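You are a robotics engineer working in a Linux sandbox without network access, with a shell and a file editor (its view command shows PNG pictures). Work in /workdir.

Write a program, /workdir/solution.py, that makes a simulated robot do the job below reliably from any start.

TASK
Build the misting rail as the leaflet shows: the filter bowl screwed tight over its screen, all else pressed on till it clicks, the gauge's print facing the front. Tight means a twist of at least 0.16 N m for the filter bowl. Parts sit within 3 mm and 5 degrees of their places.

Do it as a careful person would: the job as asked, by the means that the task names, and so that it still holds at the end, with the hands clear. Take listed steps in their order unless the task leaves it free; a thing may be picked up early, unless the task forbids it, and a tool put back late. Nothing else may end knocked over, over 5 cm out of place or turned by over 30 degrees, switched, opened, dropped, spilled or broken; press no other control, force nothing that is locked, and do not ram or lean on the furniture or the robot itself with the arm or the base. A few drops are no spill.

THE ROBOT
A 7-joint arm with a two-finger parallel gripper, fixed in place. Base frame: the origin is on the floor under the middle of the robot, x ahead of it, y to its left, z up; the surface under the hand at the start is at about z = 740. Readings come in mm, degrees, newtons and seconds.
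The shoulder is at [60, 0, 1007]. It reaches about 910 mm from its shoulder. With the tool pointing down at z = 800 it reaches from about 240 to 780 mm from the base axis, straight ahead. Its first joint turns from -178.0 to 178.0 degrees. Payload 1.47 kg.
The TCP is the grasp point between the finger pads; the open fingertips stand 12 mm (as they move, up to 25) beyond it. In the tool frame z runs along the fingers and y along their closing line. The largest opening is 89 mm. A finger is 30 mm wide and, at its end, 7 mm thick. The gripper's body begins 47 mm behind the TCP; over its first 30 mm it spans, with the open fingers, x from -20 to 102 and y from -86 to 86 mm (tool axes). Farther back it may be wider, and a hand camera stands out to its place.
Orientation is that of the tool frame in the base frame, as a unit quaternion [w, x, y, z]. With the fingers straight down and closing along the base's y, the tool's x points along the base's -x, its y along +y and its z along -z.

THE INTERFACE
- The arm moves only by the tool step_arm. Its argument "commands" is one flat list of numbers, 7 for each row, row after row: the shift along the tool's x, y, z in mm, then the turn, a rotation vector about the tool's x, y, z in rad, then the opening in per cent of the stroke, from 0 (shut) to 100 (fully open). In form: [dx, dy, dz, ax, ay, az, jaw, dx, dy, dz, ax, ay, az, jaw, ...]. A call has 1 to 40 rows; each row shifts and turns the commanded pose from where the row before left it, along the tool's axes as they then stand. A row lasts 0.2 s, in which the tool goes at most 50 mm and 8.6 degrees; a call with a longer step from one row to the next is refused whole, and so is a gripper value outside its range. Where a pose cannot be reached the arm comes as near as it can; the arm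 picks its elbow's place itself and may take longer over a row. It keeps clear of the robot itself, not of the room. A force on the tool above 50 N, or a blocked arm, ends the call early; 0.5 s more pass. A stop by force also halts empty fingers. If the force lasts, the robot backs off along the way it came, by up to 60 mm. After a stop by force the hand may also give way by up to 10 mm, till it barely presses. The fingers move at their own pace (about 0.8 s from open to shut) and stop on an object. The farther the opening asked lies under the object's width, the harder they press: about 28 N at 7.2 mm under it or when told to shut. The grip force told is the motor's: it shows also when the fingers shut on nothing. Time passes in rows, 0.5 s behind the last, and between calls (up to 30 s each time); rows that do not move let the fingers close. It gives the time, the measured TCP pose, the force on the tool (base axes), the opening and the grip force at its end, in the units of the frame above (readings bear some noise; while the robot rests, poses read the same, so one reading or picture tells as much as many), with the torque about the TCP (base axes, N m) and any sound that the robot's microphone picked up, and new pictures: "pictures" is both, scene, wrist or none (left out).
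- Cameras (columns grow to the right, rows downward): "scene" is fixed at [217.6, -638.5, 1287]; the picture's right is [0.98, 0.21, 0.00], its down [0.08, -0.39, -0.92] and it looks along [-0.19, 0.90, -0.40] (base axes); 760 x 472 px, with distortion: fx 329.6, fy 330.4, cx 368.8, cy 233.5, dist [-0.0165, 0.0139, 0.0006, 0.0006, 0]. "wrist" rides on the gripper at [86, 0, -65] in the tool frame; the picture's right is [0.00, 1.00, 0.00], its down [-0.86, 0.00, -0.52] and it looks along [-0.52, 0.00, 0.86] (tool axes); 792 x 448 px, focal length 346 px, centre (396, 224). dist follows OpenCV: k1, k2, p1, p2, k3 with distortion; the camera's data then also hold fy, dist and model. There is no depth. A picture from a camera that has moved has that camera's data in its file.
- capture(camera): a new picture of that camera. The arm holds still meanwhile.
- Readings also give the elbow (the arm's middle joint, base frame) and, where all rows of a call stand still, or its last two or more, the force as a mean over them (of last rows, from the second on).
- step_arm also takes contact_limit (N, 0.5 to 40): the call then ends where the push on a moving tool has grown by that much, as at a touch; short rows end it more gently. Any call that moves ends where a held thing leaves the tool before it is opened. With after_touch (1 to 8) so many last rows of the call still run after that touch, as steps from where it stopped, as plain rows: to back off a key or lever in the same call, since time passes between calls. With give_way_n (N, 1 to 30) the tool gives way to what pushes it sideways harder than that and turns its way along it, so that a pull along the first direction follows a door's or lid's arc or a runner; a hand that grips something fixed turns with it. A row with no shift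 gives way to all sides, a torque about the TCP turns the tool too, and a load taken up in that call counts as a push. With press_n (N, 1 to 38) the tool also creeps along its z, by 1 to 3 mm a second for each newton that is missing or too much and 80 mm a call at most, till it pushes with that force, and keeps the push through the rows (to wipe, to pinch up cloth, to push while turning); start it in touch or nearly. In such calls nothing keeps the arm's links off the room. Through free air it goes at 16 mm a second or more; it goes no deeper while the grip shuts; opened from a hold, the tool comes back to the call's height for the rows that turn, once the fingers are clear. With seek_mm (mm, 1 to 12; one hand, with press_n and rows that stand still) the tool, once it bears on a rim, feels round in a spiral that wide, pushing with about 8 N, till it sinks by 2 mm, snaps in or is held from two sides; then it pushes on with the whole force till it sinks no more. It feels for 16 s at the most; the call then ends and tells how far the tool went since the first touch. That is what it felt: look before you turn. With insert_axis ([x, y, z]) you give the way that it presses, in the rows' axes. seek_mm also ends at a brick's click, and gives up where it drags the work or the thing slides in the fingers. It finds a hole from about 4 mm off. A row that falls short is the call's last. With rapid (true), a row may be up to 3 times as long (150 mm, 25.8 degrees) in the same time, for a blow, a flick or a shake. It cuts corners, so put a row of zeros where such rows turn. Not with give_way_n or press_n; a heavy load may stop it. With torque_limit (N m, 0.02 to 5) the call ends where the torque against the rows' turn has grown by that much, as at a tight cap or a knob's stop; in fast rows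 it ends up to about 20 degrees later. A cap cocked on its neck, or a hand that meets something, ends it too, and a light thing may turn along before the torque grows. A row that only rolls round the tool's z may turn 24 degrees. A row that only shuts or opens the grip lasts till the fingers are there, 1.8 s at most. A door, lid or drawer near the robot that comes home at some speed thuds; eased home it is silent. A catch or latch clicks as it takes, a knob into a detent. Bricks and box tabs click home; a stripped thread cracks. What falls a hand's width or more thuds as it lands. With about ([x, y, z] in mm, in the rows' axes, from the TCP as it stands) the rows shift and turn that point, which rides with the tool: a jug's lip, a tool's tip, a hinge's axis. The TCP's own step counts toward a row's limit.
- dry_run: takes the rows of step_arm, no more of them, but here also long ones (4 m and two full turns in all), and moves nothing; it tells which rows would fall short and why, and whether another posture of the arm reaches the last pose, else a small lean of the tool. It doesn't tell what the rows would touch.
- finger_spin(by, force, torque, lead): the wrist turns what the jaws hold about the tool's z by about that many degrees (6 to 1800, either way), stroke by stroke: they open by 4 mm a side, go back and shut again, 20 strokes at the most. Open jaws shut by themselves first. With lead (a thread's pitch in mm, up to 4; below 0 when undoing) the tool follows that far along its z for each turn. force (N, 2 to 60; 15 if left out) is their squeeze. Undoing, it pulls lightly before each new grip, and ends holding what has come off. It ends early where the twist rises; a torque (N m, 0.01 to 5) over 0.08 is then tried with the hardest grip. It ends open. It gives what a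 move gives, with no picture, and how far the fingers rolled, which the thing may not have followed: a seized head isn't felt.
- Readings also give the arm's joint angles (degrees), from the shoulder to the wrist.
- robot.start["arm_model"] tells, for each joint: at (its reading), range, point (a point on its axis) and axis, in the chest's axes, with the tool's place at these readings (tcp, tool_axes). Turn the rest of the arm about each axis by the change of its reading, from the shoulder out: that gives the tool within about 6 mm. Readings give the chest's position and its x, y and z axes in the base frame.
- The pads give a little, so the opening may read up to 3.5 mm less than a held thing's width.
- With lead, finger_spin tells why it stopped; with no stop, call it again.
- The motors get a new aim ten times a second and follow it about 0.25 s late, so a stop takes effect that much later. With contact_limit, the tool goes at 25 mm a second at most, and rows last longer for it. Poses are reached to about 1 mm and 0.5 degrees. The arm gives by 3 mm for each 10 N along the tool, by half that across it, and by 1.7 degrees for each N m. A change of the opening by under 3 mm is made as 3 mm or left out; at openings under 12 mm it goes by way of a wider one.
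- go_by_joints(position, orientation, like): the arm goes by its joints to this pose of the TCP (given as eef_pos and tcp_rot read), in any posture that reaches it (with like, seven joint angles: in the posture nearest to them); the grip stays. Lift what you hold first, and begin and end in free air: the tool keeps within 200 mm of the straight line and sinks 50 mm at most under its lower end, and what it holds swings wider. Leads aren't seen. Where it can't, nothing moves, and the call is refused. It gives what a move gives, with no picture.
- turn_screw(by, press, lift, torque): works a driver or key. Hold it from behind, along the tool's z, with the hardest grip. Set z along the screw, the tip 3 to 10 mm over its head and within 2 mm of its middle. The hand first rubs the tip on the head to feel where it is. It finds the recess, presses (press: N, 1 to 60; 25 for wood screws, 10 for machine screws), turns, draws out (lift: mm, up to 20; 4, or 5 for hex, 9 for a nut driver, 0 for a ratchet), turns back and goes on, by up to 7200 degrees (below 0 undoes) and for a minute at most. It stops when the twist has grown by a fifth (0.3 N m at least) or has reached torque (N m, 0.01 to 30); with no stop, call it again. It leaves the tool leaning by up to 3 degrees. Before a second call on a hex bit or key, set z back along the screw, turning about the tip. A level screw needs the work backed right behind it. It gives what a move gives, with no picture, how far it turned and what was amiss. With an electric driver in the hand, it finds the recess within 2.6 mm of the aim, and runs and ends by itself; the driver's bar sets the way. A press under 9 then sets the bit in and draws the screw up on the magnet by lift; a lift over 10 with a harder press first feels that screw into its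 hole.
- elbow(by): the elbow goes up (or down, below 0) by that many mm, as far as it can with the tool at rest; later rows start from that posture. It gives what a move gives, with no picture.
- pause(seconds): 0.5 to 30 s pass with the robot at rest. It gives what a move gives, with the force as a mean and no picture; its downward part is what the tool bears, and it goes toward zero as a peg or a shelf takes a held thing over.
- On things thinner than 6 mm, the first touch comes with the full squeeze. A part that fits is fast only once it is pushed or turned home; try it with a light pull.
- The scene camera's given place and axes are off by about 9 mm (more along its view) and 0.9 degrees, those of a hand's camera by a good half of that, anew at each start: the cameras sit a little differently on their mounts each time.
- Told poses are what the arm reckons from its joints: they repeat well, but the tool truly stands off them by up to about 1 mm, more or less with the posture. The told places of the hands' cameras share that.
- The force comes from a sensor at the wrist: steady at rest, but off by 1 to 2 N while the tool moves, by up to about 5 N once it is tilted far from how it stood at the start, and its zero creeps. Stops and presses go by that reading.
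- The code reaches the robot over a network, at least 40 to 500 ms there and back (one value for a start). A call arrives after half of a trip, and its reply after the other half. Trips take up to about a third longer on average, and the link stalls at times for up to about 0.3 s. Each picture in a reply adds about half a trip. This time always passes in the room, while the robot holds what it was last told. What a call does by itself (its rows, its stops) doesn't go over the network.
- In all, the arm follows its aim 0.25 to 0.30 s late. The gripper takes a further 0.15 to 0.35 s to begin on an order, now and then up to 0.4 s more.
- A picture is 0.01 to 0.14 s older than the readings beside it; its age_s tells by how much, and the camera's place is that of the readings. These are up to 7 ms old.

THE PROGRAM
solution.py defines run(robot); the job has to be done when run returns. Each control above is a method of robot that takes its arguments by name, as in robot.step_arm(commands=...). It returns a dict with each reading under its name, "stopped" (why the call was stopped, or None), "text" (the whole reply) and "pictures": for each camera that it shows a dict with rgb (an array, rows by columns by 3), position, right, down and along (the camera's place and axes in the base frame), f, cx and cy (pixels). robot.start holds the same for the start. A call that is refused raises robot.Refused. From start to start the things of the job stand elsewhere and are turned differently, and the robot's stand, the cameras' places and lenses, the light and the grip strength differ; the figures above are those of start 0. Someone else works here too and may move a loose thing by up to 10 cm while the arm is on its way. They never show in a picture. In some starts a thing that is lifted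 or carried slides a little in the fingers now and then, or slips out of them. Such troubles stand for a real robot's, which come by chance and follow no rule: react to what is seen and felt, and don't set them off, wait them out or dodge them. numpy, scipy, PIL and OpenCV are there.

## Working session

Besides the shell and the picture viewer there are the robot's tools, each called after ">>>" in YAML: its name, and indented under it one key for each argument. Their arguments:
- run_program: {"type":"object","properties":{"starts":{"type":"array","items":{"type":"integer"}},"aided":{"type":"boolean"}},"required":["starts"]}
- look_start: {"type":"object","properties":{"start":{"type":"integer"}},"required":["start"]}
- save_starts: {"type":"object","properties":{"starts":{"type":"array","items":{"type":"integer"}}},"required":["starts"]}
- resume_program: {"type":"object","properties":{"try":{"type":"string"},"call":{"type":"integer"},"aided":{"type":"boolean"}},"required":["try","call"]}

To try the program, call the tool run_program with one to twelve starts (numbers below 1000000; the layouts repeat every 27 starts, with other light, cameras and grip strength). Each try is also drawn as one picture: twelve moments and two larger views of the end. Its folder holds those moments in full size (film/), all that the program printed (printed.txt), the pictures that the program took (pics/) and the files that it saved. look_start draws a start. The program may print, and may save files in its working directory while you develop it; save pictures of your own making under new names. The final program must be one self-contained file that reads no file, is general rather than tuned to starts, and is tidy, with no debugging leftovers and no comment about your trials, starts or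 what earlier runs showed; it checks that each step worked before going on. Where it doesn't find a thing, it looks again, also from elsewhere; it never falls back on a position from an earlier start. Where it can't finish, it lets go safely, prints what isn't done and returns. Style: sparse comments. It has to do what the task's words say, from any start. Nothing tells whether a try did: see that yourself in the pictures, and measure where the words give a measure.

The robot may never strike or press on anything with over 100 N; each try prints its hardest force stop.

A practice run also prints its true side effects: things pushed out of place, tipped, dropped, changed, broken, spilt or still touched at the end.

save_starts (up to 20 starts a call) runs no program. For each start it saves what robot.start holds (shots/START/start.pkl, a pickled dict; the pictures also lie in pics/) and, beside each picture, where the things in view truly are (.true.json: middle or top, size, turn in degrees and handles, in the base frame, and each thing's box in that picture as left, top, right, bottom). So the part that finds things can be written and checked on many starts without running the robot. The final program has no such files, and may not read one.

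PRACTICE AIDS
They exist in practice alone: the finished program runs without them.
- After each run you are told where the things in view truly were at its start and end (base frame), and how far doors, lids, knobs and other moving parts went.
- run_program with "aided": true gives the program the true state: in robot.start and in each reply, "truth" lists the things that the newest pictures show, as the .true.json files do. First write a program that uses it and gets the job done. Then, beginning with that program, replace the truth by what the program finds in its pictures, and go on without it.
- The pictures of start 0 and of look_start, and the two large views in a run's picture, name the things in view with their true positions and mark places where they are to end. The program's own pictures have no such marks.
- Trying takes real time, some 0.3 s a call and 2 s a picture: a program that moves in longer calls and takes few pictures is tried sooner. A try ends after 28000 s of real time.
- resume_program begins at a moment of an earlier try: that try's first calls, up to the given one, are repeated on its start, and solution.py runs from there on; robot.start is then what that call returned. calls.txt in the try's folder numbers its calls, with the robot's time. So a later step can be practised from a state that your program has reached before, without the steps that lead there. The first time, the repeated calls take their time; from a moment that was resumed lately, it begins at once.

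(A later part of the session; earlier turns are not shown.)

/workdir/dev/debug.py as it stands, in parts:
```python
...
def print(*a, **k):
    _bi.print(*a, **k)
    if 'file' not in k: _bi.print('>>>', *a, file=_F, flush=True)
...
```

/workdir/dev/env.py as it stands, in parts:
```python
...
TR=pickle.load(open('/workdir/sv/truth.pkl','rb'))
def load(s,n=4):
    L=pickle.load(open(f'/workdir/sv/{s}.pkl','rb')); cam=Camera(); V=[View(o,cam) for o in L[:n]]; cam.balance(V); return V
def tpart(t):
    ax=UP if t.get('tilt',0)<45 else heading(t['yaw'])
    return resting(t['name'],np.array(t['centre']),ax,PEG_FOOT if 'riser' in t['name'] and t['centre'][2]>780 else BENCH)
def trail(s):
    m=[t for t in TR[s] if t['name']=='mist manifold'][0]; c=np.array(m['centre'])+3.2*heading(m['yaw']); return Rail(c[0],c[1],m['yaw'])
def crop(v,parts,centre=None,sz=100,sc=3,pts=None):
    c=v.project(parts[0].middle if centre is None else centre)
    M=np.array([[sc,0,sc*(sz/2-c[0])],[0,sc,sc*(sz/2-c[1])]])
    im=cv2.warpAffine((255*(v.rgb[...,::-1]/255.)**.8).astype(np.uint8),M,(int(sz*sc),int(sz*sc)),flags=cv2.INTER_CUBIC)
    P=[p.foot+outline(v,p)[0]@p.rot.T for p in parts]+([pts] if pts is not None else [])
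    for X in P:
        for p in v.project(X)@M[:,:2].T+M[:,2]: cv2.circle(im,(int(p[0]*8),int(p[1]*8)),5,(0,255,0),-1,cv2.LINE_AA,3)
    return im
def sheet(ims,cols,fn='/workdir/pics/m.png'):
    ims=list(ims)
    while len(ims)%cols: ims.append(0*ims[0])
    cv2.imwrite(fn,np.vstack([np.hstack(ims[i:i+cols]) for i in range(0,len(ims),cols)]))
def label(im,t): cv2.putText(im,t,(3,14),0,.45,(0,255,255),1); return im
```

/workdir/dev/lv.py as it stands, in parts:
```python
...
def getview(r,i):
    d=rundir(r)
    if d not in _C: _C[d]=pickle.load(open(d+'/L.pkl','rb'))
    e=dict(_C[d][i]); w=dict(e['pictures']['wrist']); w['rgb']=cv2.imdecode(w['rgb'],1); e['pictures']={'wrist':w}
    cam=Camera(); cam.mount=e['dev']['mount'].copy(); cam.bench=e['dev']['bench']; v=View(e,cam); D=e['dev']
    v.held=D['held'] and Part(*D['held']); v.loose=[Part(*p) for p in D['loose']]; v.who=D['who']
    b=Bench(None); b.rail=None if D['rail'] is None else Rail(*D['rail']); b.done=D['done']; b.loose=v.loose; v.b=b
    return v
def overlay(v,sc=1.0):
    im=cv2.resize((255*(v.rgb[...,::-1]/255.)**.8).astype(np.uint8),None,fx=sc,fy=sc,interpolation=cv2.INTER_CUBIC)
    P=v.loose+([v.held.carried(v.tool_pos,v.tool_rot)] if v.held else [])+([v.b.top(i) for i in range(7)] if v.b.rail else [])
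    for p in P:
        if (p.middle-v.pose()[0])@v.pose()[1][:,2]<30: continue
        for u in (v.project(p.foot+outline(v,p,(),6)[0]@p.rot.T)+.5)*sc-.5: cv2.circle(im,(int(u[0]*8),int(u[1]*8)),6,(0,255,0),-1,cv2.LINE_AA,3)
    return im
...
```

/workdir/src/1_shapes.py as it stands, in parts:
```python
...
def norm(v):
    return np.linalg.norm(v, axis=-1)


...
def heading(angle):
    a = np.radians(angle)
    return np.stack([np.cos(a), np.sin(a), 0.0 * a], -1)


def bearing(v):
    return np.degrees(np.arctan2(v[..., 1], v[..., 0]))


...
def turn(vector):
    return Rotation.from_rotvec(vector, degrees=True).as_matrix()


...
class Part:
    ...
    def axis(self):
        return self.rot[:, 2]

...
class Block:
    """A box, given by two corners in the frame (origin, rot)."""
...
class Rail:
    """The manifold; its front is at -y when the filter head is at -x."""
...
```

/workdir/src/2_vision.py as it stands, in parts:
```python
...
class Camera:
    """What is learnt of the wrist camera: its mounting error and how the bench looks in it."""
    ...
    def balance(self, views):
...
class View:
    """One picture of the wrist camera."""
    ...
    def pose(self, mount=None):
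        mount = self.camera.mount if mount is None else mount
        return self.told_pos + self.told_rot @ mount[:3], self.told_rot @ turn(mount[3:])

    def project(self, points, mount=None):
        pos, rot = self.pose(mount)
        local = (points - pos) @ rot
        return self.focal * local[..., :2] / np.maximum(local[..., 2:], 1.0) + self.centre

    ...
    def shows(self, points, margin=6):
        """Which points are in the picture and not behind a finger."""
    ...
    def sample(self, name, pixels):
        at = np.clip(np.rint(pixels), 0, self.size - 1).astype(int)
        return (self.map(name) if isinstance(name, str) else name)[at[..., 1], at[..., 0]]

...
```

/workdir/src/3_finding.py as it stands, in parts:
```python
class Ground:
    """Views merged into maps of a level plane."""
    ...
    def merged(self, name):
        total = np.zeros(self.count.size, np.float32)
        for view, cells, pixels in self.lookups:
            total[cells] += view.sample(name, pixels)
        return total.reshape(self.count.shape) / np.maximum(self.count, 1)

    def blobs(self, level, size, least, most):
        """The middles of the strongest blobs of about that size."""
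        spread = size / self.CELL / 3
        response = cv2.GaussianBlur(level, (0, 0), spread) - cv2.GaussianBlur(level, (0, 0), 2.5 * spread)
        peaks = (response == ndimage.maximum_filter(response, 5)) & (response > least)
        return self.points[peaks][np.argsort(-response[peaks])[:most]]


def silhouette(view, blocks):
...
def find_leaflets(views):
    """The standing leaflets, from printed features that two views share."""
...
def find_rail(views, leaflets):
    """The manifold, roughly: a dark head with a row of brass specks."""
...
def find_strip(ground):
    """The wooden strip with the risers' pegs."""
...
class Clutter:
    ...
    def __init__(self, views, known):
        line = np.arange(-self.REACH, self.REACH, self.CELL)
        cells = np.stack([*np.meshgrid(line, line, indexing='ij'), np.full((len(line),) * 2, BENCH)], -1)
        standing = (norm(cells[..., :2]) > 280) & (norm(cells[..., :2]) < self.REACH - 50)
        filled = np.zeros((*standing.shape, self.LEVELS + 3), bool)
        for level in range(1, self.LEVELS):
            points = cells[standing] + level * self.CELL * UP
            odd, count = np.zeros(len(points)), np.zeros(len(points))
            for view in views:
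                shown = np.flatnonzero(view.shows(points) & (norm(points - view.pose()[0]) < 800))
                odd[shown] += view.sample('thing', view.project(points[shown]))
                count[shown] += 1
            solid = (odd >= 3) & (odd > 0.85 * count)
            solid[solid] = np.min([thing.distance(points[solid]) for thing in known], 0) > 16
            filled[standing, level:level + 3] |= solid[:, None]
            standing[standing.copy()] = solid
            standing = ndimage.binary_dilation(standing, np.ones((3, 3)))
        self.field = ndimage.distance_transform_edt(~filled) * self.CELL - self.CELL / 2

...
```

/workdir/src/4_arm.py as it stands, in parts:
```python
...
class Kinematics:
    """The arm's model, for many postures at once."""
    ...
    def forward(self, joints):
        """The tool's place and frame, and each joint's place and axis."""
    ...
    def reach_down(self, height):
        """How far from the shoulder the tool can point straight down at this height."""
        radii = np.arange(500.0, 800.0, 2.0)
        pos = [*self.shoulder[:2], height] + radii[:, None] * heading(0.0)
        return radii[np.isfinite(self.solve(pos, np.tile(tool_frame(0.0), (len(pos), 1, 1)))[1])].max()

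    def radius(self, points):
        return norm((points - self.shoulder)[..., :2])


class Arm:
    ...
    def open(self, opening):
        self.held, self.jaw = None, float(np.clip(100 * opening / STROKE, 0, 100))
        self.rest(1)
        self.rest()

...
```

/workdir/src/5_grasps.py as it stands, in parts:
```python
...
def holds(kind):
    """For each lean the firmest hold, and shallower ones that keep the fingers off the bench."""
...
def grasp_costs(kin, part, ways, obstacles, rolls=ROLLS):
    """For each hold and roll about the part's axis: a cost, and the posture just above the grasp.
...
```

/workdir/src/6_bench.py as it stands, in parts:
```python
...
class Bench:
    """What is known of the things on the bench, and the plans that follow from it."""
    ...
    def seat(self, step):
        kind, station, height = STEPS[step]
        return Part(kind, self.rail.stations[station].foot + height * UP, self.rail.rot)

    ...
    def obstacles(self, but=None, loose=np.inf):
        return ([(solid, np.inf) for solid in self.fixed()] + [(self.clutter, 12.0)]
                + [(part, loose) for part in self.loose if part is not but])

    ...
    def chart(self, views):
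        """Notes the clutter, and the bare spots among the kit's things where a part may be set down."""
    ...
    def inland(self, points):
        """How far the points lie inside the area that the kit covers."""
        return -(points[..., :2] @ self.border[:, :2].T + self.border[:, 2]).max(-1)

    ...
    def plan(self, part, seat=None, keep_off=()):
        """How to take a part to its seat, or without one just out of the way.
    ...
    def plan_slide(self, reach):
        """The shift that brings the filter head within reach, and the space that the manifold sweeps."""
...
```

>>> resume_program:
  try: "019_start3"
  call: 429

```text
start 3: the program ran to its end; ended at 808 s after 18 calls; force stops 0; side effects: mr riser is still touched; picture: runs/020_start3/film.png
truly, at the start (base frame, mm): mist manifold middle [195.0, 619.0, 768.0], turned -179.0 degrees; filter screen middle [-84.0, 602.0, 757.0], turned -46.0 degrees; filter bowl middle [27.0, 459.0, 767.0], turned 33.0 degrees; valve wheel middle [84.0, 534.0, 753.0], turned -83.0 degrees; pressure gauge middle [-1.0, 526.0, 755.0], turned 97.0 degrees; long riser middle [136.0, 453.0, 808.0], turned -10.0 degrees; blue nozzle middle [429.0, 493.0, 750.0], turned 97.0 degrees; short riser middle [266.0, 432.0, 788.0], turned -10.0 degrees; orange nozzle middle [349.0, 480.0, 750.0], turned 90.0 degrees; short riser middle [223.0, 439.0, 788.0], turned -10.0 degrees; orange nozzle middle [370.0, 407.0, 750.0], turned -78.0 degrees; long riser middle [179.0, 446.0, 808.0], turned -10.0 degrees; blue nozzle middle [272.0, 532.0, 750.0], turned 64.0 degrees
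truly, at the end (base frame, mm): mist manifold middle [195.0, 619.0, 768.0], turned -179.0 degrees; filter screen middle [326.0, 619.0, 801.0], turned -73.0 degrees; filter bowl middle [327.0, 620.0, 804.0], turned 9.0 degrees; valve wheel middle [272.0, 620.0, 789.0], turned -43.0 degrees; pressure gauge middle [217.0, 619.0, 791.0], turned -179.0 degrees; long riser middle [41.0, 617.0, 830.0], turned 2.0 degrees; blue nozzle middle [429.0, 493.0, 750.0], turned 97.0 degrees; short riser middle [125.0, 619.0, 810.0], turned 8.0 degrees; short riser middle [83.0, 618.0, 810.0], turned -8.0 degrees; orange nozzle middle [347.0, 502.0, 750.0], turned -89.0 degrees; long riser middle [167.0, 618.0, 830.0], turned -9.0 degrees; blue nozzle middle [272.0, 532.0, 750.0], turned 64.0 degrees; peg strip middle [201.0, 442.0, 753.0], turned -9.0 degrees; misting rail leaflet middle [184.0, 800.0, 873.0], turned 5.0 degrees; yellow seedling pot middle [-225.0, 628.0, 787.0], turned 90.0 degrees; pink seedling pot middle [-225.0, 528.0, 787.0], turned 81.0 degrees
['stopped', 'text', 'clock', 'eef_pos', 'tcp_rot', 'ft_force', 'mean force', 'moment', 'gripper_width', 'grasp_force', 'joint angles', 'elbow', "joints allow a turn about the tool's z of", 'chest position', 'chest axes', 'pictures', 'arm_model']
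[[ 0.01 -1.   -0.01]
 [-0.7  -0.01  0.71]
 [-0.71 -0.   -0.7 ]]
0 [124.6 595.9 856.8] [-0.7 -2.7  6.5] [ 0.06 -0.06 -0.02] None 0.0 None
1 [124.6 596.  856.7] [-0.6 -3.6  8. ] [ 0.07 -0.05  0.  ] None 0.0 None
2 [124.6 596.1 856.6] [-0.7 -4.8  9.5] [ 0.11 -0.05  0.  ] None 0.0 None
3 [124.6 595.9 856.5] [-0.9 -3.6 10.2] [ 0.14 -0.05  0.  ] None 0.0 None
4 [124.6 596.1 856.4] [-1.1 -6.1 12.4] [ 0.15 -0.07 -0.01] None 0.0 None
5 [124.6 596.  856.4] [-1.  -5.4 13.4] [ 0.19 -0.05  0.  ] None 0.0 None
6 [124.3 595.6 856.6] [-0.9 -5.9 14.8] [ 0.21 -0.05  0.01] None 0.0 None
7 [124.3 595.7 856.5] [-1.  -6.7 16.4] [ 0.22 -0.07 -0.01] None 0.0 None
8 [124.3 595.7 856.5] [-1.1 -7.5 17.8] [ 0.23 -0.07 -0.01] None 0.0 None
9 [124.2 595.8 856.4] [-0.8 -8.5 19.1] [ 0.26 -0.04  0.02] None 0.0 None
10 [124.2 595.9 856.4] [-1.2 -9.2 20.4] [ 0.28 -0.07 -0.01] None 0.0 None
11 [124.2 595.9 856.3] [ -1.1 -10.2  21.8] [ 0.3  -0.06  0.  ] None 0.0 None
12 [124.1 596.  856.2] [ -1.1 -10.9  23.3] [ 0.29 -0.06  0.  ] None 0.0 None
13 [124.1 596.  856.2] [ -1.  -10.9  23.1] [ 0.31 -0.05  0.01] None 0.0 None
14 [124.1 596.1 856.2] [ -1.3 -11.8  24.6] [ 0.34 -0.09 -0.03] None 0.0 None
15 [124.1 596.1 856.1] [ -1.2 -12.7  26.4] [ 0.35 -0.08 -0.02] None 0.0 None
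```

```bash
cd /workdir && cat > dev/t7.py <<'EOF'
exec(open('/workdir/dev/env.py').read())
st=pickle.load(open('/workdir/shots/0/start.pkl','rb')); kin=Kinematics(st)
class NoClutter:
    def __init__(s,L): s.L=L
    def distance(s,p): return np.min([b.distance(p) for b in s.L]+[np.full(p.shape[:-1],99.)],0)
def world(s):
    b=Bench(kin); b.rail=trail(s); cl=[]
    for t in TR[s]:
        if t['name'] in SHAPES:
            p=tpart(t)
            if 'gauge' in p.kind: p.rot=turn(t['yaw']*UP)
            b.loose.append(p)
        elif 'leaflet' in t['name']:
            R=turn(t['yaw']*UP); b.leaflets.append(Block(np.array([*t['centre'][:2],740.])-96*R[:,1],R@turn([-27.,0,0]),(-215,-8,0),(215,12,300)))
        elif 'strip' in t['name']: b.strip=Block(np.array([*t['centre'][:2],740.]),turn(t['yaw']*UP),(-92,-27,0),(92,27,27))
        elif 'manifold' not in t['name']: h=np.array(t['size'])/2; cl.append(Block(np.array(t['centre'],float),turn(t['yaw']*UP),-h,h))
    if b.strip is None:
        R=[p.foot for p in b.loose if 'riser' in p.kind]; c=np.mean(R,0); d=max((a-c for a in R),key=norm)
        b.strip=Block(np.array([*c[:2],740.]),turn(bearing(d)*UP),(-92,-27,0),(92,27,27))
    b.clutter=NoClutter(cl)
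    corners=[b.rail.plate.corners(),b.strip.corners()]+[p.middle+25*heading(np.arange(0.,360,45)) for p in b.loose]
    b.border=ConvexHull(np.vstack(corners)[:,:2]).equations
    g=np.array([[x,y,740.] for x in range(-500,900,12) for y in range(-500,900,12)]); b.spots=g[b.inland(g)>12]
    return b
def hname(h): return 'skew' if h.skew else str(int(round(h.lean)))
def play(s):
    b=world(s); out=[]; t0=time.time()
    def fetch(part,seat,keep=(),depth=0):
        txt=f"{part.kind[:6]}@{kin.radius(part.foot):.0f}"
        for k in range(8):
            try: h,roll,j,stop=b.plan(part,seat,keep)
            except Trouble as e: out.append(txt+' FAIL'); b.loose.remove(part); return
            bl=[o for o in b.loose if o is not part and np.isinf(grasp_costs(kin,part,[h],[(o,np.inf)],roll[None])[0].min())]
            if bl and depth<2:
                w=kin.forward(j[None])[2][0,5]-part.middle
                out.append('ASIDE'); fetch(bl[0],None,[Block(part.middle,turn(bearing(w)*UP),(-50,-90,-100),(norm(w[:2])+80,90,200)),*keep],depth+1); continue
            b.loose.remove(part)
            txt+=' '+hname(h)+('' if stop is None else '>up' if stop.axis[2]>.5 else '>lie')
            if stop is None: break
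            b.loose.append(stop); part=stop
            if seat is None: break
        else: txt+=' LOOP'; b.loose.remove(part)
        if not txt.endswith(' 0') or txt.count(' ')>2 or 'noz' in part.kind: out.append(txt)
    reach=kin.reach_down(RAIL_TOP+110)
    if kin.radius(b.rail.stations[0].foot)>=reach-3:
        try:
            shift,bl,area=b.plan_slide(reach-12); out.append(f"SLIDE {shift[:2]} {len(bl)}")
            for p in bl: fetch(p,None,[area])
            b.rail=Rail(*(b.rail.pose+shift))
        except Trouble as e: out.append('SLIDEFAIL')
    for i,(kind,_,_) in enumerate(STEPS):
        part=min((p for p in b.loose if p.kind==kind),key=lambda p:grasp_costs(kin,p,holds(kind),b.obstacles(p))[0].min())
        fetch(part,b.seat(i)); b.done+=1
    print(s,f'{time.time()-t0:.0f}s',' | '.join(out),flush=True)
if __name__=='__main__':
    for s in map(int,sys.argv[1:]): play(s)
EOF
export OMP_NUM_THREADS=1 OPENBLAS_NUM_THREADS=1; (python dev/t7.py $(seq 0 2 26) > /tmp/a.txt 2>&1 &  python dev/t7.py $(seq 1 2 26) > /tmp/b.txt 2>&1; wait); sort -n /tmp/a.txt /tmp/b.txt
```

```text
0 18s filter@681 120>lie 60>up 0 | short @477 15 | orange@586 75 | orange@796 skew>lie 60 | blue n@574 75 | blue n@496 75
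1 13s SLIDE [-25. -55.] 0 | valve @728 15 | short @466 -15 | orange@569 75 | orange@414 75 | blue n@406 90 | blue n@337 75
2 11s short @486 -15 | orange@618 75 | orange@658 75 | blue n@539 60 | blue n@676 75
3 9s short @468 15 | orange@549 -90>lie 75 | orange@520 75 | blue n@606 75 | blue n@559 105>lie 75
4 8s short @408 -15 | orange@524 60 | orange@296 75 | blue n@499 75 | blue n@614 75
5 15s filter@847 30 | filter@738 120>lie 60>up 0 | short @454 15 | short @479 15 | long r@537 -15 | long r@507 30 | orange@579 105>lie 60 | orange@498 75 | blue n@620 75 | blue n@365 75
6 18s SLIDE [-15.   0.] 0 | filter@754 105>lie 60>up 0 | short @442 15 | orange@462 75 | orange@393 75 | blue n@510 90 | blue n@433 75
7 16s filter@779 skew>lie 60>up 0 | short @454 -15 | long r@479 15 | orange@470 60 | orange@423 60 | blue n@527 75 | blue n@502 75
8 11s filter@633 90>lie 60>up 0 | short @419 -15 | orange@543 60 | orange@784 -75 | blue n@615 75 | blue n@692 75
9 11s SLIDE [-25.   0.] 0 | filter@864 -45>lie -30>up 0 | valve @816 30 | short @518 15 | orange@596 60 | orange@500 75 | blue n@463 75 | blue n@447 75
10 13s SLIDE [-25.   0.] 1 | blue n@649 90>lie | filter@733 105>lie 60>up 0 | short @557 15 | short @556 -15 | long r@558 15 | long r@563 15 | orange@590 75 | orange@470 60 | blue n@566 75 | blue n@821 -30
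11 11s SLIDE [-30. -30.] 0 | filter@865 skew>lie -30>up 0 | short @501 15 | orange@584 60 | orange@424 75 | blue n@391 75 | blue n@579 75
12 10s SLIDE [-25. -60.] 0 | filter@781 120>lie 60>up 0 | short @449 15 | orange@523 60 | orange@529 90 | blue n@482 75 | blue n@445 75
13 9s filter@725 30 | valve @774 15 | pressu@717 15 | short @571 15 | long r@651 15 | orange@495 75 | orange@464 75 | blue n@524 75 | blue n@533 105>lie 75
14 10s SLIDE [-20.  -5.] 0 | filter@699 90>lie 60>up 0 | valve @543 -15 | short @463 15 | orange@486 75 | orange@445 75 | blue n@395 75 | blue n@534 90
15 10s filter@767 15 | valve @729 15 | short @421 15 | orange@442 75 | orange@354 60 | blue n@522 75 | blue n@549 75
16 11s short @343 15 | orange@417 60 | orange@416 75 | blue n@537 75 | blue n@413 90
17 9s short @464 -15 | orange@505 60 | orange@514 90 | blue n@576 75 | blue n@483 75
18 11s filter@752 15 | filter@691 -90>lie 60>up 0 | short @399 15 | orange@464 60 | orange@321 90 | blue n@415 75 | blue n@376 75
19 11s valve @798 30 | short @427 -15 | orange@443 75 | orange@407 75 | blue n@464 75 | blue n@317 75
20 17s SLIDE [-45.   5.] 1 | orange@560 -90>lie | filter@828 FAIL | short @504 -15 | orange@421 75 | orange@441 75 | blue n@648 75 | blue n@399 90
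21 20s SLIDE [-15. -35.] 0 | filter@809 30 | ASIDE | long r@624 0>up | filter@846 skew>lie 60>up 0 | pressu@709 15 | short @558 15 | orange@397 75 | orange@391 90 | blue n@512 75 | blue n@685 -90
22 15s SLIDE [-45. -65.] 2 | orange@552 -105>lie | blue n@567 90>lie | filter@821 skew>lie 60>up 0 | pressu@713 15 | short @552 -15 | orange@535 60 | orange@505 90 | blue n@508 75 | blue n@443 75
23 13s filter@863 skew>lie 60>up 0 | valve @765 15 | short @428 15 | orange@643 60 | orange@552 75 | blue n@586 -45 | blue n@569 60
24 9s short @478 15 | orange@499 75 | orange@418 75 | blue n@423 75 | blue n@739 -90
25 11s SLIDE [-30. -35.] 0 | short @476 15 | orange@447 60 | orange@414 75 | blue n@594 skew>lie 75 | blue n@396 75
26 11s filter@733 30 | short @484 15 | orange@520 75 | orange@406 75 | blue n@546 60 | blue n@457 75
```

```bash
cd /workdir && cat > dev/t10.py <<'EOF'
exec(open('/workdir/dev/t7.py').read().split("if __name__")[0]); exec(open('/workdir/dev/lv.py').read().split("if __name__")[0].split('\n',1)[1])
def rebuild(r,n,i):
    V=[getview(r,k) for k in range(n)]; last=getview(r,i); cam=last.camera
    for v in V: v.camera=cam
    b=Bench(kin); b.leaflets=find_leaflets(V[:13]); first=getview(r,n+3); b.rail=first.b.rail; b.loose=first.loose
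    b.strip=find_strip(Ground(V,BENCH+12,b.leaflets)); b.chart(V); b.loose=last.loose; b.done=last.b.done; b.rail=last.b.rail
    return b,V
if __name__=='__main__':
    b,V=rebuild('019_start3',16,39)
    seat=b.seat(8); W=holds('orange nozzle'); part=[p for p in b.loose if 'orange' in p.kind][0]
    for name,ob in (('all',b.obstacles(part)),('noclutter',[o for o in b.obstacles(part) if o[0] is not b.clutter]),('none',[])):
        a=grasp_costs(kin,seat,W,ob)[0].min(1); c=grasp_costs(kin,part,W,ob)[0].min(1)
        print(name,[(hname(h),round(h.cost,1),round(x,1),round(y,1)) for h,x,y in zip(W,a,c) if not h.skew and np.isfinite(x+y)])
    f=b.clutter.field; H=(f<0).sum(2); im=cv2.applyColorMap(np.uint8(H*14),cv2.COLORMAP_JET)[::-1,::-1]; cv2.imwrite('/workdir/pics/m.png',cv2.resize(im,None,fx=3,fy=3,interpolation=cv2.INTER_NEAREST))
EOF
python dev/t10.py
```

```text
all [('-75', np.float64(2.7), np.float64(8.9), np.float64(0.1)), ('-60', np.float64(1.6), np.float64(7.8), np.float64(0.7)), ('-45', np.float64(2.0), np.float64(3.1), np.float64(1.4)), ('-30', np.float64(1.7), np.float64(4.9), np.float64(2.6)), ('60', np.float64(1.6), np.float64(5.8), np.float64(0.7)), ('75', np.float64(2.7), np.float64(6.5), np.float64(0.1)), ('75', np.float64(1.1), np.float64(9.2), np.float64(0.1)), ('75', np.float64(2.7), np.float64(9.2), np.float64(0.1))]
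noclutter [('-75', np.float64(2.7), np.float64(8.9), np.float64(0.1)), ('-60', np.float64(1.6), np.float64(4.5), np.float64(0.7)), ('-45', np.float64(2.0), np.float64(3.1), np.float64(1.4)), ('-30', np.float64(1.7), np.float64(4.9), np.float64(2.6)), ('60', np.float64(1.6), np.float64(2.8), np.float64(0.7)), ('75', np.float64(2.7), np.float64(2.8), np.float64(0.1)), ('75', np.float64(1.1), np.float64(3.0), np.float64(0.1)), ('75', np.float64(2.7), np.float64(2.8), np.float64(0.1))]
none [('-75', np.float64(2.7), np.float64(0.6), np.float64(0.1)), ('-60', np.float64(1.6), np.float64(0.4), np.float64(0.7)), ('-45', np.float64(2.0), np.float64(0.2), np.float64(1.4)), ('-30', np.float64(1.7), np.float64(0.1), np.float64(2.6)), ('60', np.float64(1.6), np.float64(0.2), np.float64(0.7)), ('75', np.float64(2.7), np.float64(0.5), np.float64(0.1)), ('75', np.float64(1.1), np.float64(0.6), np.float64(0.1)), ('75', np.float64(2.7), np.float64(0.6), np.float64(0.1)), ('90', np.float64(1.2), np.float64(0.8), np.float64(0.0)), ('90', np.float64(0.8), np.float64(0.8), np.float64(0.0))]
```

View /workdir/pics/m.png

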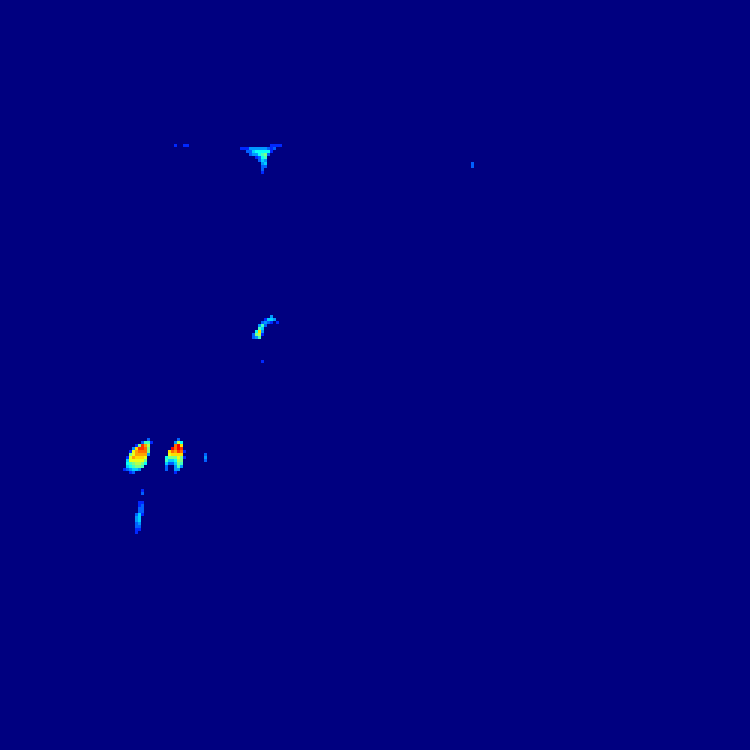

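```bash
cd /workdir && cat > dev/t11.py <<'EOF'
exec(open('/workdir/dev/t10.py').read().split("if __name__=='__main__':\n    b,V")[0])
b,V=rebuild('019_start3',16,39)
idx=np.argwhere(b.clutter.field<0); P=idx*8.+[-1000,-1000,740]; P=P[norm(P[:,:2]-[120,300])<70]; print(P.min(0),P.max(0))
ims=[]
for k,v in enumerate(V):
    s=v.shows(P)&(norm(P-v.pose()[0])<800)
    if s.sum()>3:
        im=v.rgb[...,::-1].copy(); im[v.map('thing')>0,2]=255
        for u in v.project(P[s]): cv2.circle(im,(int(u[0]),int(u[1])),1,(0,255,0),-1)
        ims.append(label(cv2.resize(im,None,fx=.7,fy=.7),str(k)))
sheet(ims,3)
EOF
python dev/t11.py
```

```text
[ 96. 256. 748.] [152. 320. 852.]
```

View /workdir/pics/m.png

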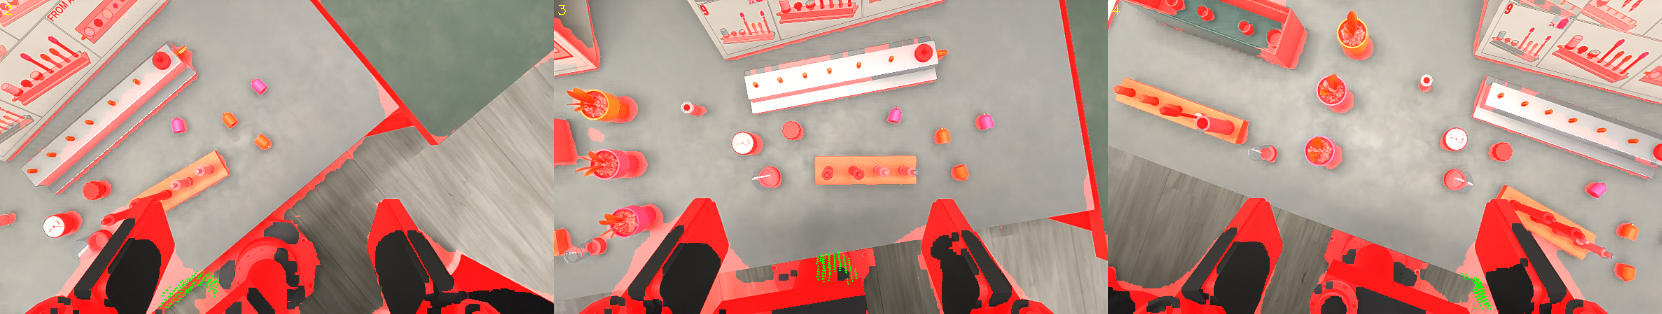

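```bash
cd /workdir && cat > /tmp/q.py <<'EOF'
exec(open('/workdir/dev/env.py').read())
rows=[]
for s in sorted(TR):
    for t in TR[s]:
        if t['name'] not in SHAPES and not any(w in t['name'] for w in ('manifold','leaflet','peg strip')):
            rows.append((round(float(norm(np.array(t['centre'][:2])))),s,t['name'],t['size'],t['centre']))
for r in sorted(rows)[:14]: print(r)
print(len(rows), {r[2] for r in rows})
print(sorted(round(float(norm(np.array(t['centre'][:2])))) for s in TR for t in TR[s] if t['name'] in SHAPES)[:20])
EOF
python /tmp/q.py
cat > /tmp/q2.py <<'EOF'
exec(open('/workdir/dev/lv.py').read().split("if __name__")[0])
V=[getview('019_start21',k) for k in range(32)]; cam=Camera()
print([v.who[-2] for v in V])
for v in V: v.camera=cam
n=[k for k,v in enumerate(V) if 'look_at' in v.who]; print(n)
W=V[:n[0]] if n else V[:12]; cam.balance(W); lf=find_leaflets(W); r=find_rail(W,lf); print(len(lf), r and r.pose, trail(21).pose)
EOF
python - <<'EOF'
import pickle
L=pickle.load(open('/workdir/runs/019_start21/L.pkl','rb')); print(len(L),[e['dev']['who'][-2] for e in L])
EOF
```

```text
(509, 2, 'pink seedling pot', [50.0, 50.0, 94.0], [-175.0, 478.0, 787.0])
(529, 4, 'blue seedling pot', [50.0, 50.0, 94.0], [84.0, 522.0, 787.0])
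(529, 17, 'blue seedling pot', [50.0, 50.0, 94.0], [84.0, 522.0, 787.0])
(544, 0, 'blue seedling pot', [50.0, 50.0, 94.0], [154.0, 522.0, 787.0])
(564, 4, 'sight cap', [30.0, 30.0, 50.0], [-15.0, 564.0, 765.0])
(564, 17, 'sight cap', [30.0, 30.0, 50.0], [-15.0, 564.0, 765.0])
(567, 0, 'sight cap', [30.0, 30.0, 50.0], [55.0, 564.0, 765.0])
(604, 2, 'yellow seedling pot', [50.0, 50.0, 94.0], [-175.0, 578.0, 787.0])
(620, 4, 'pink seedling pot', [50.0, 50.0, 94.0], [144.0, 603.0, 787.0])
(620, 17, 'pink seedling pot', [50.0, 50.0, 94.0], [144.0, 603.0, 787.0])
(634, 0, 'level tube', [24.0, 24.0, 70.0], [14.0, 634.0, 780.0])
(640, 0, 'pink seedling pot', [50.0, 50.0, 94.0], [214.0, 603.0, 787.0])
(669, 20, 'pale slat', [160.0, 18.0, 14.0], [623.0, -245.0, 747.0])
(669, 21, 'pale slat', [160.0, 18.0, 14.0], [623.0, -245.0, 747.0])
47 {'level tube', 'yellow seedling pot', 'pale slat', 'sight cap', 'blue seedling pot', 'pink seedling pot'}
[329, 341, 351, 360, 370, 388, 397, 403, 409, 412, 412, 413, 414, 417, 417, 418, 423, 428, 430, 436]
32 ['sweep', 'sweep', 'sweep', 'sweep', 'sweep', 'sweep', 'sweep', 'sweep', 'sweep', 'sweep', 'sweep', 'sweep', 'sweep', 'sweep', 'sweep', 'sweep', 'sweep', 'sweep', 'sweep', 'sweep', 'sweep', 'sweep', 'sweep', 'sweep', 'sweep', 'sweep', 'sweep', 'sweep', 'sweep', 'sweep', 'sweep', 'sweep']
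```

```bash
cd /workdir && sed -i 's/standing = (norm(cells\[..., :2\]) > 280)/standing = (norm(cells[..., :2]) > 400)/' src/3_finding.py && python /tmp/q2.py && cat >> /tmp/q2.py <<'EOF'
R=trail(21)
sheet([label(overlay(v,.7),str(k)) for k,v in enumerate(V[:12])],3)
EOF
python /tmp/q2.py >/dev/null
```

```text
['sweep', 'sweep', 'sweep', 'sweep', 'sweep', 'sweep', 'sweep', 'sweep', 'sweep', 'sweep', 'sweep', 'sweep', 'sweep', 'sweep', 'sweep', 'sweep', 'sweep', 'sweep', 'sweep', 'sweep', 'sweep', 'sweep', 'sweep', 'sweep', 'sweep', 'sweep', 'sweep', 'sweep', 'sweep', 'sweep', 'sweep', 'sweep']
[]
4 None [622.  325.8 -90. ]
```

View /workdir/pics/m.png

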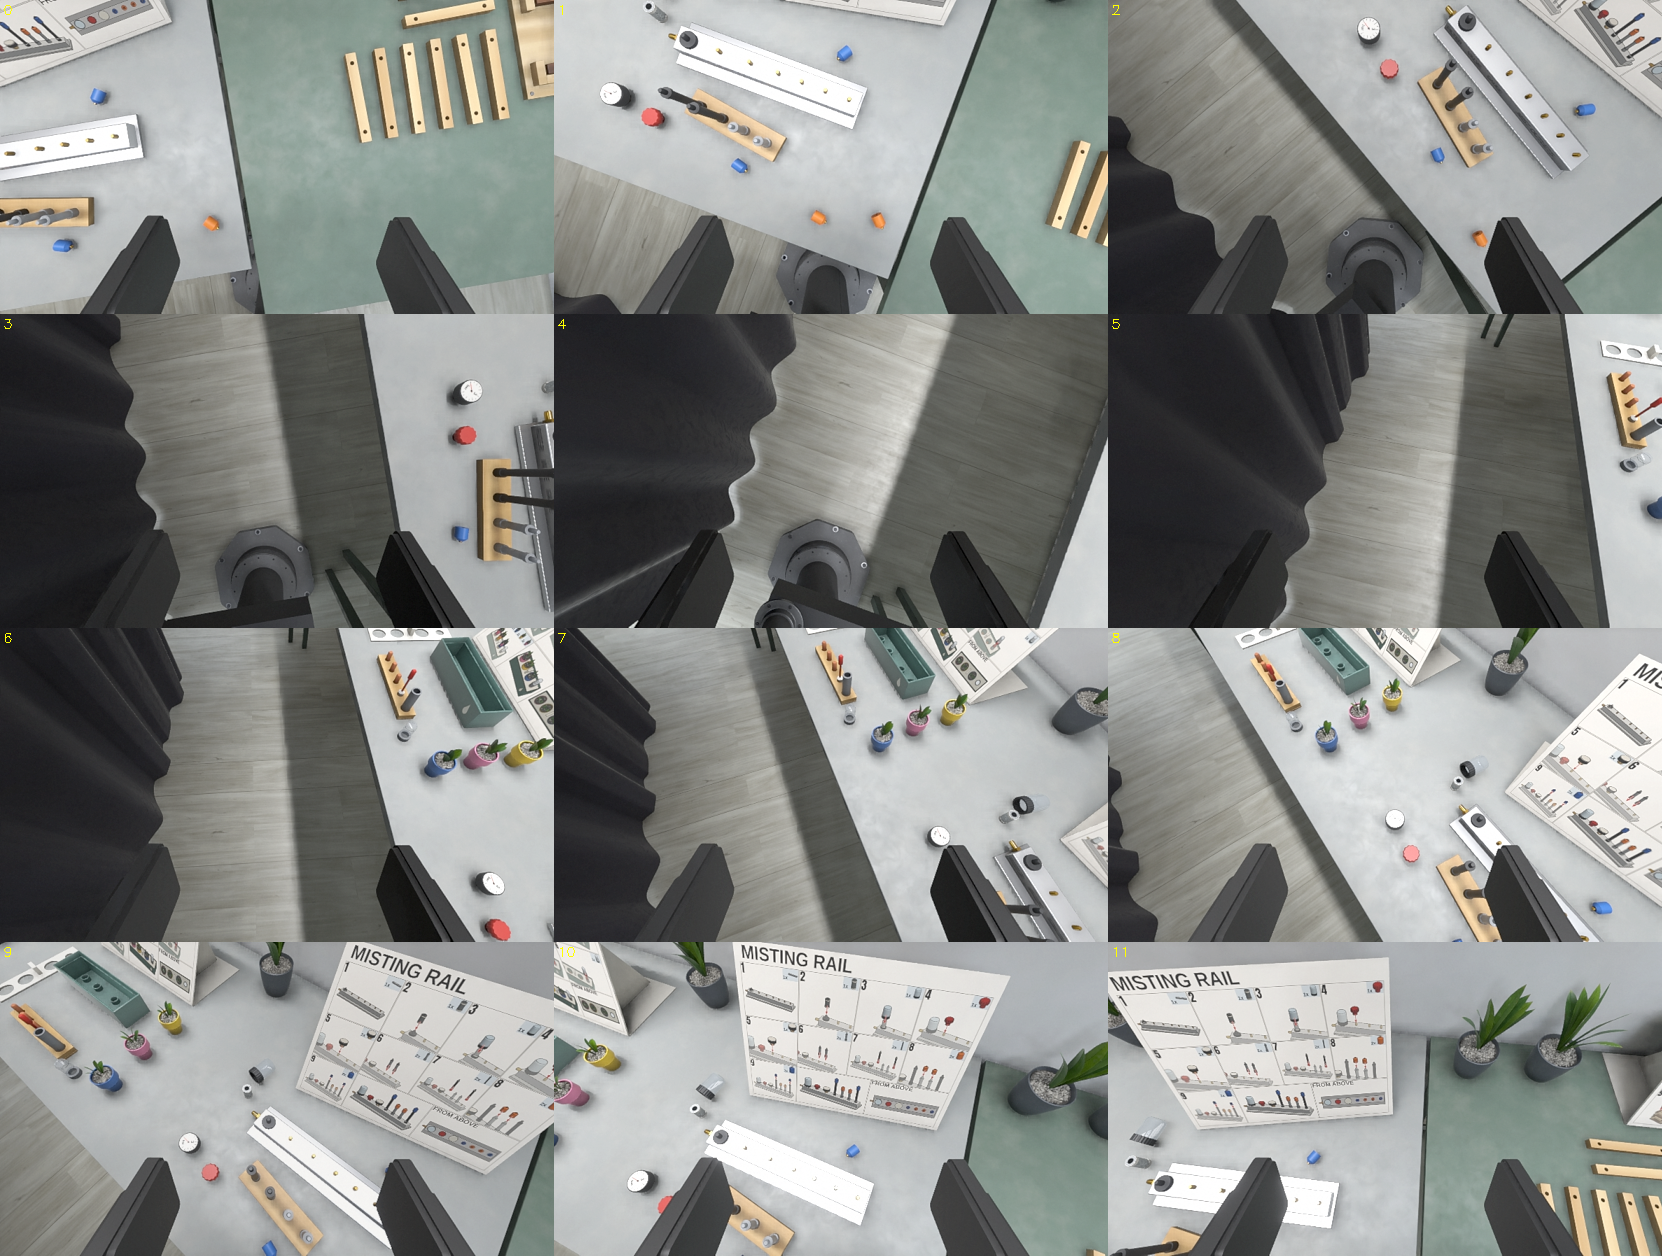

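```bash
cd /workdir && cat dev/t3.py | head -40; python - <<'EOF'
exec(open('/workdir/dev/lv.py').read().split("if __name__")[0])
V=[getview('019_start21',k) for k in range(13)]; cam=Camera(); cam.balance(V); print('estimated bench',cam.bench,'bench pixel',V[1].rgb[200,470],'floor pixel',V[4].rgb[150,380])
EOF
```

```text
exec(open('/workdir/dev/env.py').read())
KINDS=[k for k in SHAPES if SHAPES[k].grip]
def load2(s):
    L=pickle.load(open(f'/workdir/runs/017_start{s}/L.pkl','rb')); cam=Camera(); V=[View(o,cam) for o in L]; cam.balance(V[:13]); 
    T={}
    for o in L:
        for t in o['truth']: T[t['name']]=t
    return V,T
if __name__=='__main__':
  for s in map(int,sys.argv[1:]):
    t0=time.time(); V,T=load2(s); lf=find_leaflets(V[:13]); t1=time.time()
    rail=find_rail(V[:13],lf); t2=time.time(); tr=trail(s%27)
    t=T['misting rail leaflet']; R=turn(t['yaw']*UP); o=np.array([*t['centre'][:2],740.])-96*R[:,1]
    print("==",s,end="")
    if rail is None: continue
    rail=align_rail(V[13:],rail,14,True); t3=time.time()

    F,strip=find_parts(V,KINDS,rail.origin,750,lf+[rail.plate,rail.body,rail.inlet]); t4=time.time()
    TP=[tpart(t) for t in TR[s%27] if t['name'] in SHAPES]; used=set(); out=[]
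    for m,p in F:
        if m<.36: continue
        k=[i for i,q in enumerate(TP) if q.kind==p.kind and norm(q.middle-p.middle)<8]
        if k and k[0] in used: continue
        if k: used.add(k[0]); q=TP[k[0]]; out.append(f"{p.kind[:9]} {m:.2f} e{norm(q.middle-p.middle):.1f}/{np.degrees(np.arccos(np.clip(q.axis@p.axis,-1,1))):.0f}")
        elif not any(norm(TP[i].foot-p.foot)<25 or norm(TP[i].middle-p.middle)<25 for i in used): out.append(f"FALSE {p.kind} {m:.2f} {p.middle.round()}")
    print("  "," | ".join(o for i,o in enumerate(out) if i>8 or "FALSE" in o or "bo" in o),'MISSING',[q.kind for i,q in enumerate(TP) if i not in used],np.diff([t0,t1,t2,t3,t4]).round(1))
estimated bench [187. 191. 190.] bench pixel [205 209 211] floor pixel [127 126 117]
```

```bash
cd /workdir && cat > /tmp/q3.py <<'EOF'
exec(open('/workdir/dev/lv.py').read().split("if __name__")[0])
V=[getview('019_start21',k) for k in range(13)]; cam=Camera()
for v in V: v.camera=cam
cam.balance(V); lf=find_leaflets(V); R=trail(21)
g=Ground(V,RAIL_TOP+7,lf); B=g.blobs(g.merged('odd')*g.merged('dark'),26,0.03,25); print(len(B),norm(B-R.stations[0].foot).round())
B=g.blobs(g.merged('odd')*g.merged('dark'),26,0.0,250); d=norm(B-R.stations[0].foot); print(d.argmin(),d.min())
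S=np.array([s.foot+7*UP for s in R.stations[1:]])
for k,v in enumerate(V):
    print(k,v.shows(S)*v.sample('speck',v.project(S)),v.shows(S)*v.sample('speck',v.project(S-21*R.rot[:,0])), v.sample('tone',v.project(R.stations[0].foot+7*UP+8*R.rot[:,0])))
for b in lf: print(b.origin, bearing(b.rot[:,0]), b.high)
sheet([crop(V[k],R.stations,R.origin,300,1.8) for k in (1,2,9,10,11,12)],3)
EOF
python /tmp/q3.py
```

```text
25 [ 307.  764.  564.  773. 1130.  492.   98.  724.  633.  569.  539.  527.  412.  874.  349.  329.  927.  732.  767.  138.  493.  868.  475.  329.  391.]
224 73.99871620508019
0 [0. 1. 1. 1. 1. 1.] [0. 0. 0. 0. 0. 0.] [0.33 0.02 0.  ]
1 [1. 1. 1. 1. 1. 1.] [0. 0. 0. 0. 0. 0.] [-0.63  0.01  0.05]
2 [1. 1. 1. 1. 1. 1.] [0. 0. 0. 0. 0. 0.] [-0.89  0.01  0.03]
3 [0. 0. 0. 0. 0. 0.] [0. 0. 0. 0. 0. 0.] [-1.4   0.    0.05]
4 [0. 0. 0. 0. 0. 0.] [0. 0. 0. 0. 0. 0.] [ 0.11 -0.    0.  ]
5 [0. 0. 0. 0. 0. 0.] [0. 0. 0. 0. 0. 0.] [ 0.07 -0.   -0.  ]
6 [0. 0. 0. 0. 0. 0.] [0. 0. 0. 0. 0. 0.] [-0.77 -0.    0.01]
7 [1. 0. 0. 0. 0. 0.] [0. 0. 0. 0. 0. 0.] [-1.86 -0.01  0.04]
8 [0. 0. 0. 0. 0. 0.] [0. 0. 0. 0. 0. 0.] [-1.17 -0.01  0.05]
9 [1. 1. 1. 1. 0. 0.] [0. 0. 0. 0. 0. 0.] [-0.54  0.01  0.04]
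10 [0.43 0.3  0.16 0.   0.   0.32] [0. 0. 0. 0. 0. 0.] [-0.39  0.01  0.04]
11 [1.   0.   0.   0.   0.   0.25] [0. 0. 0. 0. 0. 0.] [-0.8   0.01  0.06]
12 [0. 0. 0. 0. 0. 0.] [0. 0. 0. 0. 0. 0.] [0.33 0.02 0.01]
[770.97 263.61 740.  ] -79.40814583484976 [218.33  12.   300.  ]
[770.97 263.61 740.  ] -79.40814583484978 [218.33 195.   100.  ]
[465.98 607.56 740.  ] -87.37981785801199 [213.39  12.   300.  ]
[465.98 607.56 740.  ] -87.37981785801199 [213.39 195.   100.  ]
```

View /workdir/pics/m.png

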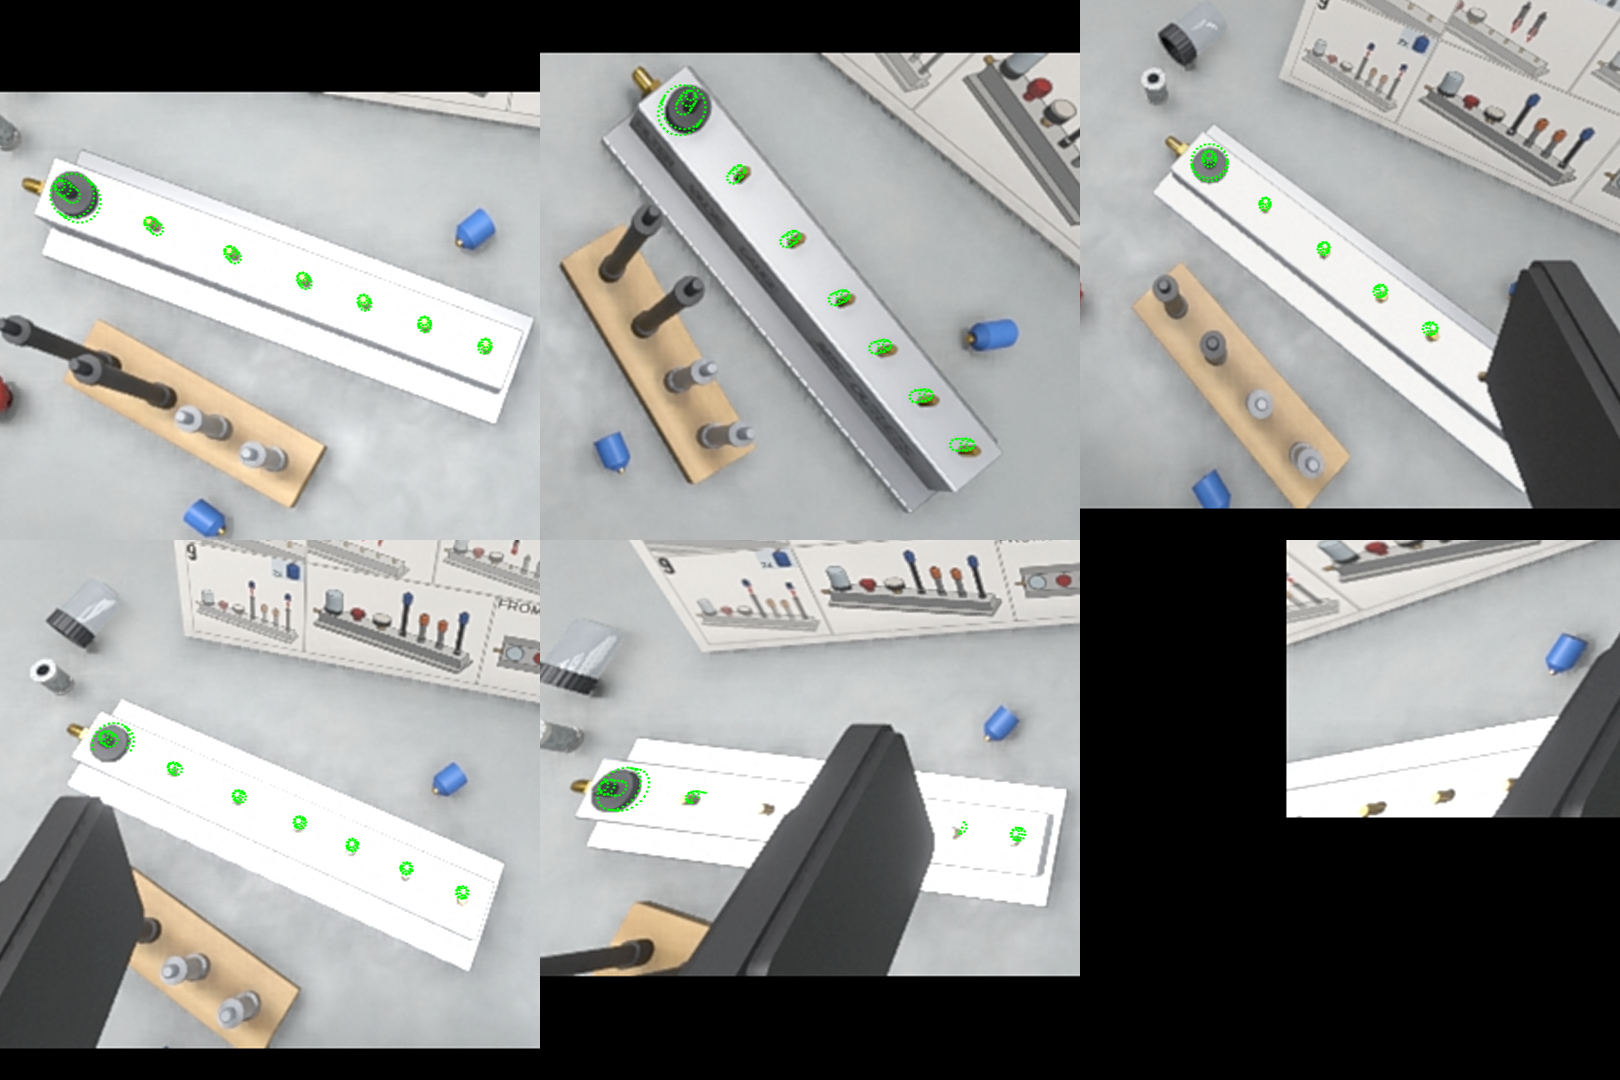

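```bash
cd /workdir && cat > dev/t12.py <<'EOF'
exec(open('/workdir/dev/lv.py').read().split("if __name__")[0])
def agreement(views, leaflet):
    across, up = np.meshgrid(np.arange(-200.0, 200.0, 4.0), np.arange(10.0, 290.0, 4.0))
    points = leaflet.origin + np.stack([across, 0 * up, up], -1) @ leaflet.rot.T
    prints = []
    for view in views:
        grey = view.sample('smooth', view.project(points)).mean(2)
        detail = np.tanh((cv2.GaussianBlur(grey, (0, 0), 1.5) - cv2.GaussianBlur(grey, (0, 0), 5)) / 4)
        prints.append((detail * view.shows(points)).ravel())
    prints = np.array(prints)
    product, power = prints @ prints.T, (prints * prints) @ (prints != 0).T
    pairs = np.triu_indices(len(views), 1)
    return product[pairs].sum() / (np.sqrt(power * power.T)[pairs].sum() + 1e-6)
def surveys():
    for d in sorted(glob.glob('/workdir/runs/017_start*')):
        L=pickle.load(open(d+'/L.pkl','rb')); cam=Camera(); V=[View(o,cam) for o in L[:13]]; cam.balance(V); yield d[-11:],V
    for r in ('019_start21','019_start3'):
        V=[getview(r,k) for k in range(13)]; cam=Camera()
        for v in V: v.camera=cam
        cam.balance(V); yield r,V
if __name__=='__main__':
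  for n,V in surveys():
    lf=find_leaflets(V); print(n,[(b.origin[:2].round().tolist(),round(bearing(b.rot[:,0])),round(float(agreement(V,b)),2)) for b in lf[::2]])
EOF
python dev/t12.py
```

```text
017_start13 [([848.0, 243.0], -86, 0.97)]
017_start21 [([772.0, 262.0], -80, 0.88)]
017_start24 [([810.0, 285.0], -93, 0.94), ([817.0, 852.0], -90, 0.8)]
017_start27 [([660.0, 376.0], -48, 0.81), ([185.0, 890.0], -46, 0.84), ([143.0, 765.0], -43, 0.4)]
017_start28 [([765.0, 321.0], -98, 0.9), ([767.0, 882.0], -89, 0.8)]
017_start29 [([385.0, 623.0], 1, 0.77), ([-307.0, 669.0], 0, 0.69)]
017_start31 [([636.0, 396.0], -56, 0.83), ([110.0, 884.0], -44, 0.88)]
017_start36 [([875.0, 201.0], -78, 0.9), ([831.0, 803.0], -88, 0.76)]
017_start37 [([901.0, 155.0], -99, 0.95), ([874.0, 764.0], -91, 0.84)]
017_start46 [([317.0, 541.0], -43, 0.63), ([1124.0, 6.0], -47, 0.75), ([-90.0, 1092.0], -45, 0.88)]
019_start21 [([771.0, 264.0], -79, 0.89), ([466.0, 608.0], -87, 0.26)]
019_start3 [([190.0, 712.0], 4, 0.91), ([-345.0, 723.0], 4, 0.75)]
```

```bash
cd /workdir && grep -A22 "^== 19 " dev/tab.txt | grep -i "leaf\|manif"; cat > /tmp/q4.py <<'EOF'
exec(open('/workdir/dev/t12.py').read().split("if __name__=='__main__':\n  for n,V")[0])
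for n,V in surveys():
    if '46' in n:
        lf=find_leaflets(V); ims=[]
        for v in V[:12]:
            im=v.rgb[...,::-1].copy()
            for b,c in zip(lf[::2],((0,0,255),(0,255,0),(255,0,0))):
                m=silhouette(v,[b]); cv2.drawContours(im,cv2.findContours(m,0,1)[0],-1,c,2)
            ims.append(cv2.resize(im,None,fx=.55,fy=.55))
        sheet(ims,4)
EOF
python /tmp/q4.py
```

```text
   mist manifold        [473. 256. 768.] r=485 loc [0. 0.] yaw 56.0 tilt 0 [356.0, 80.0, 57.0]
   mist manifold        [646. 283. 768.] r=650 loc [0. 0.] yaw -96.0 tilt 0 [356.0, 80.0, 57.0]
```

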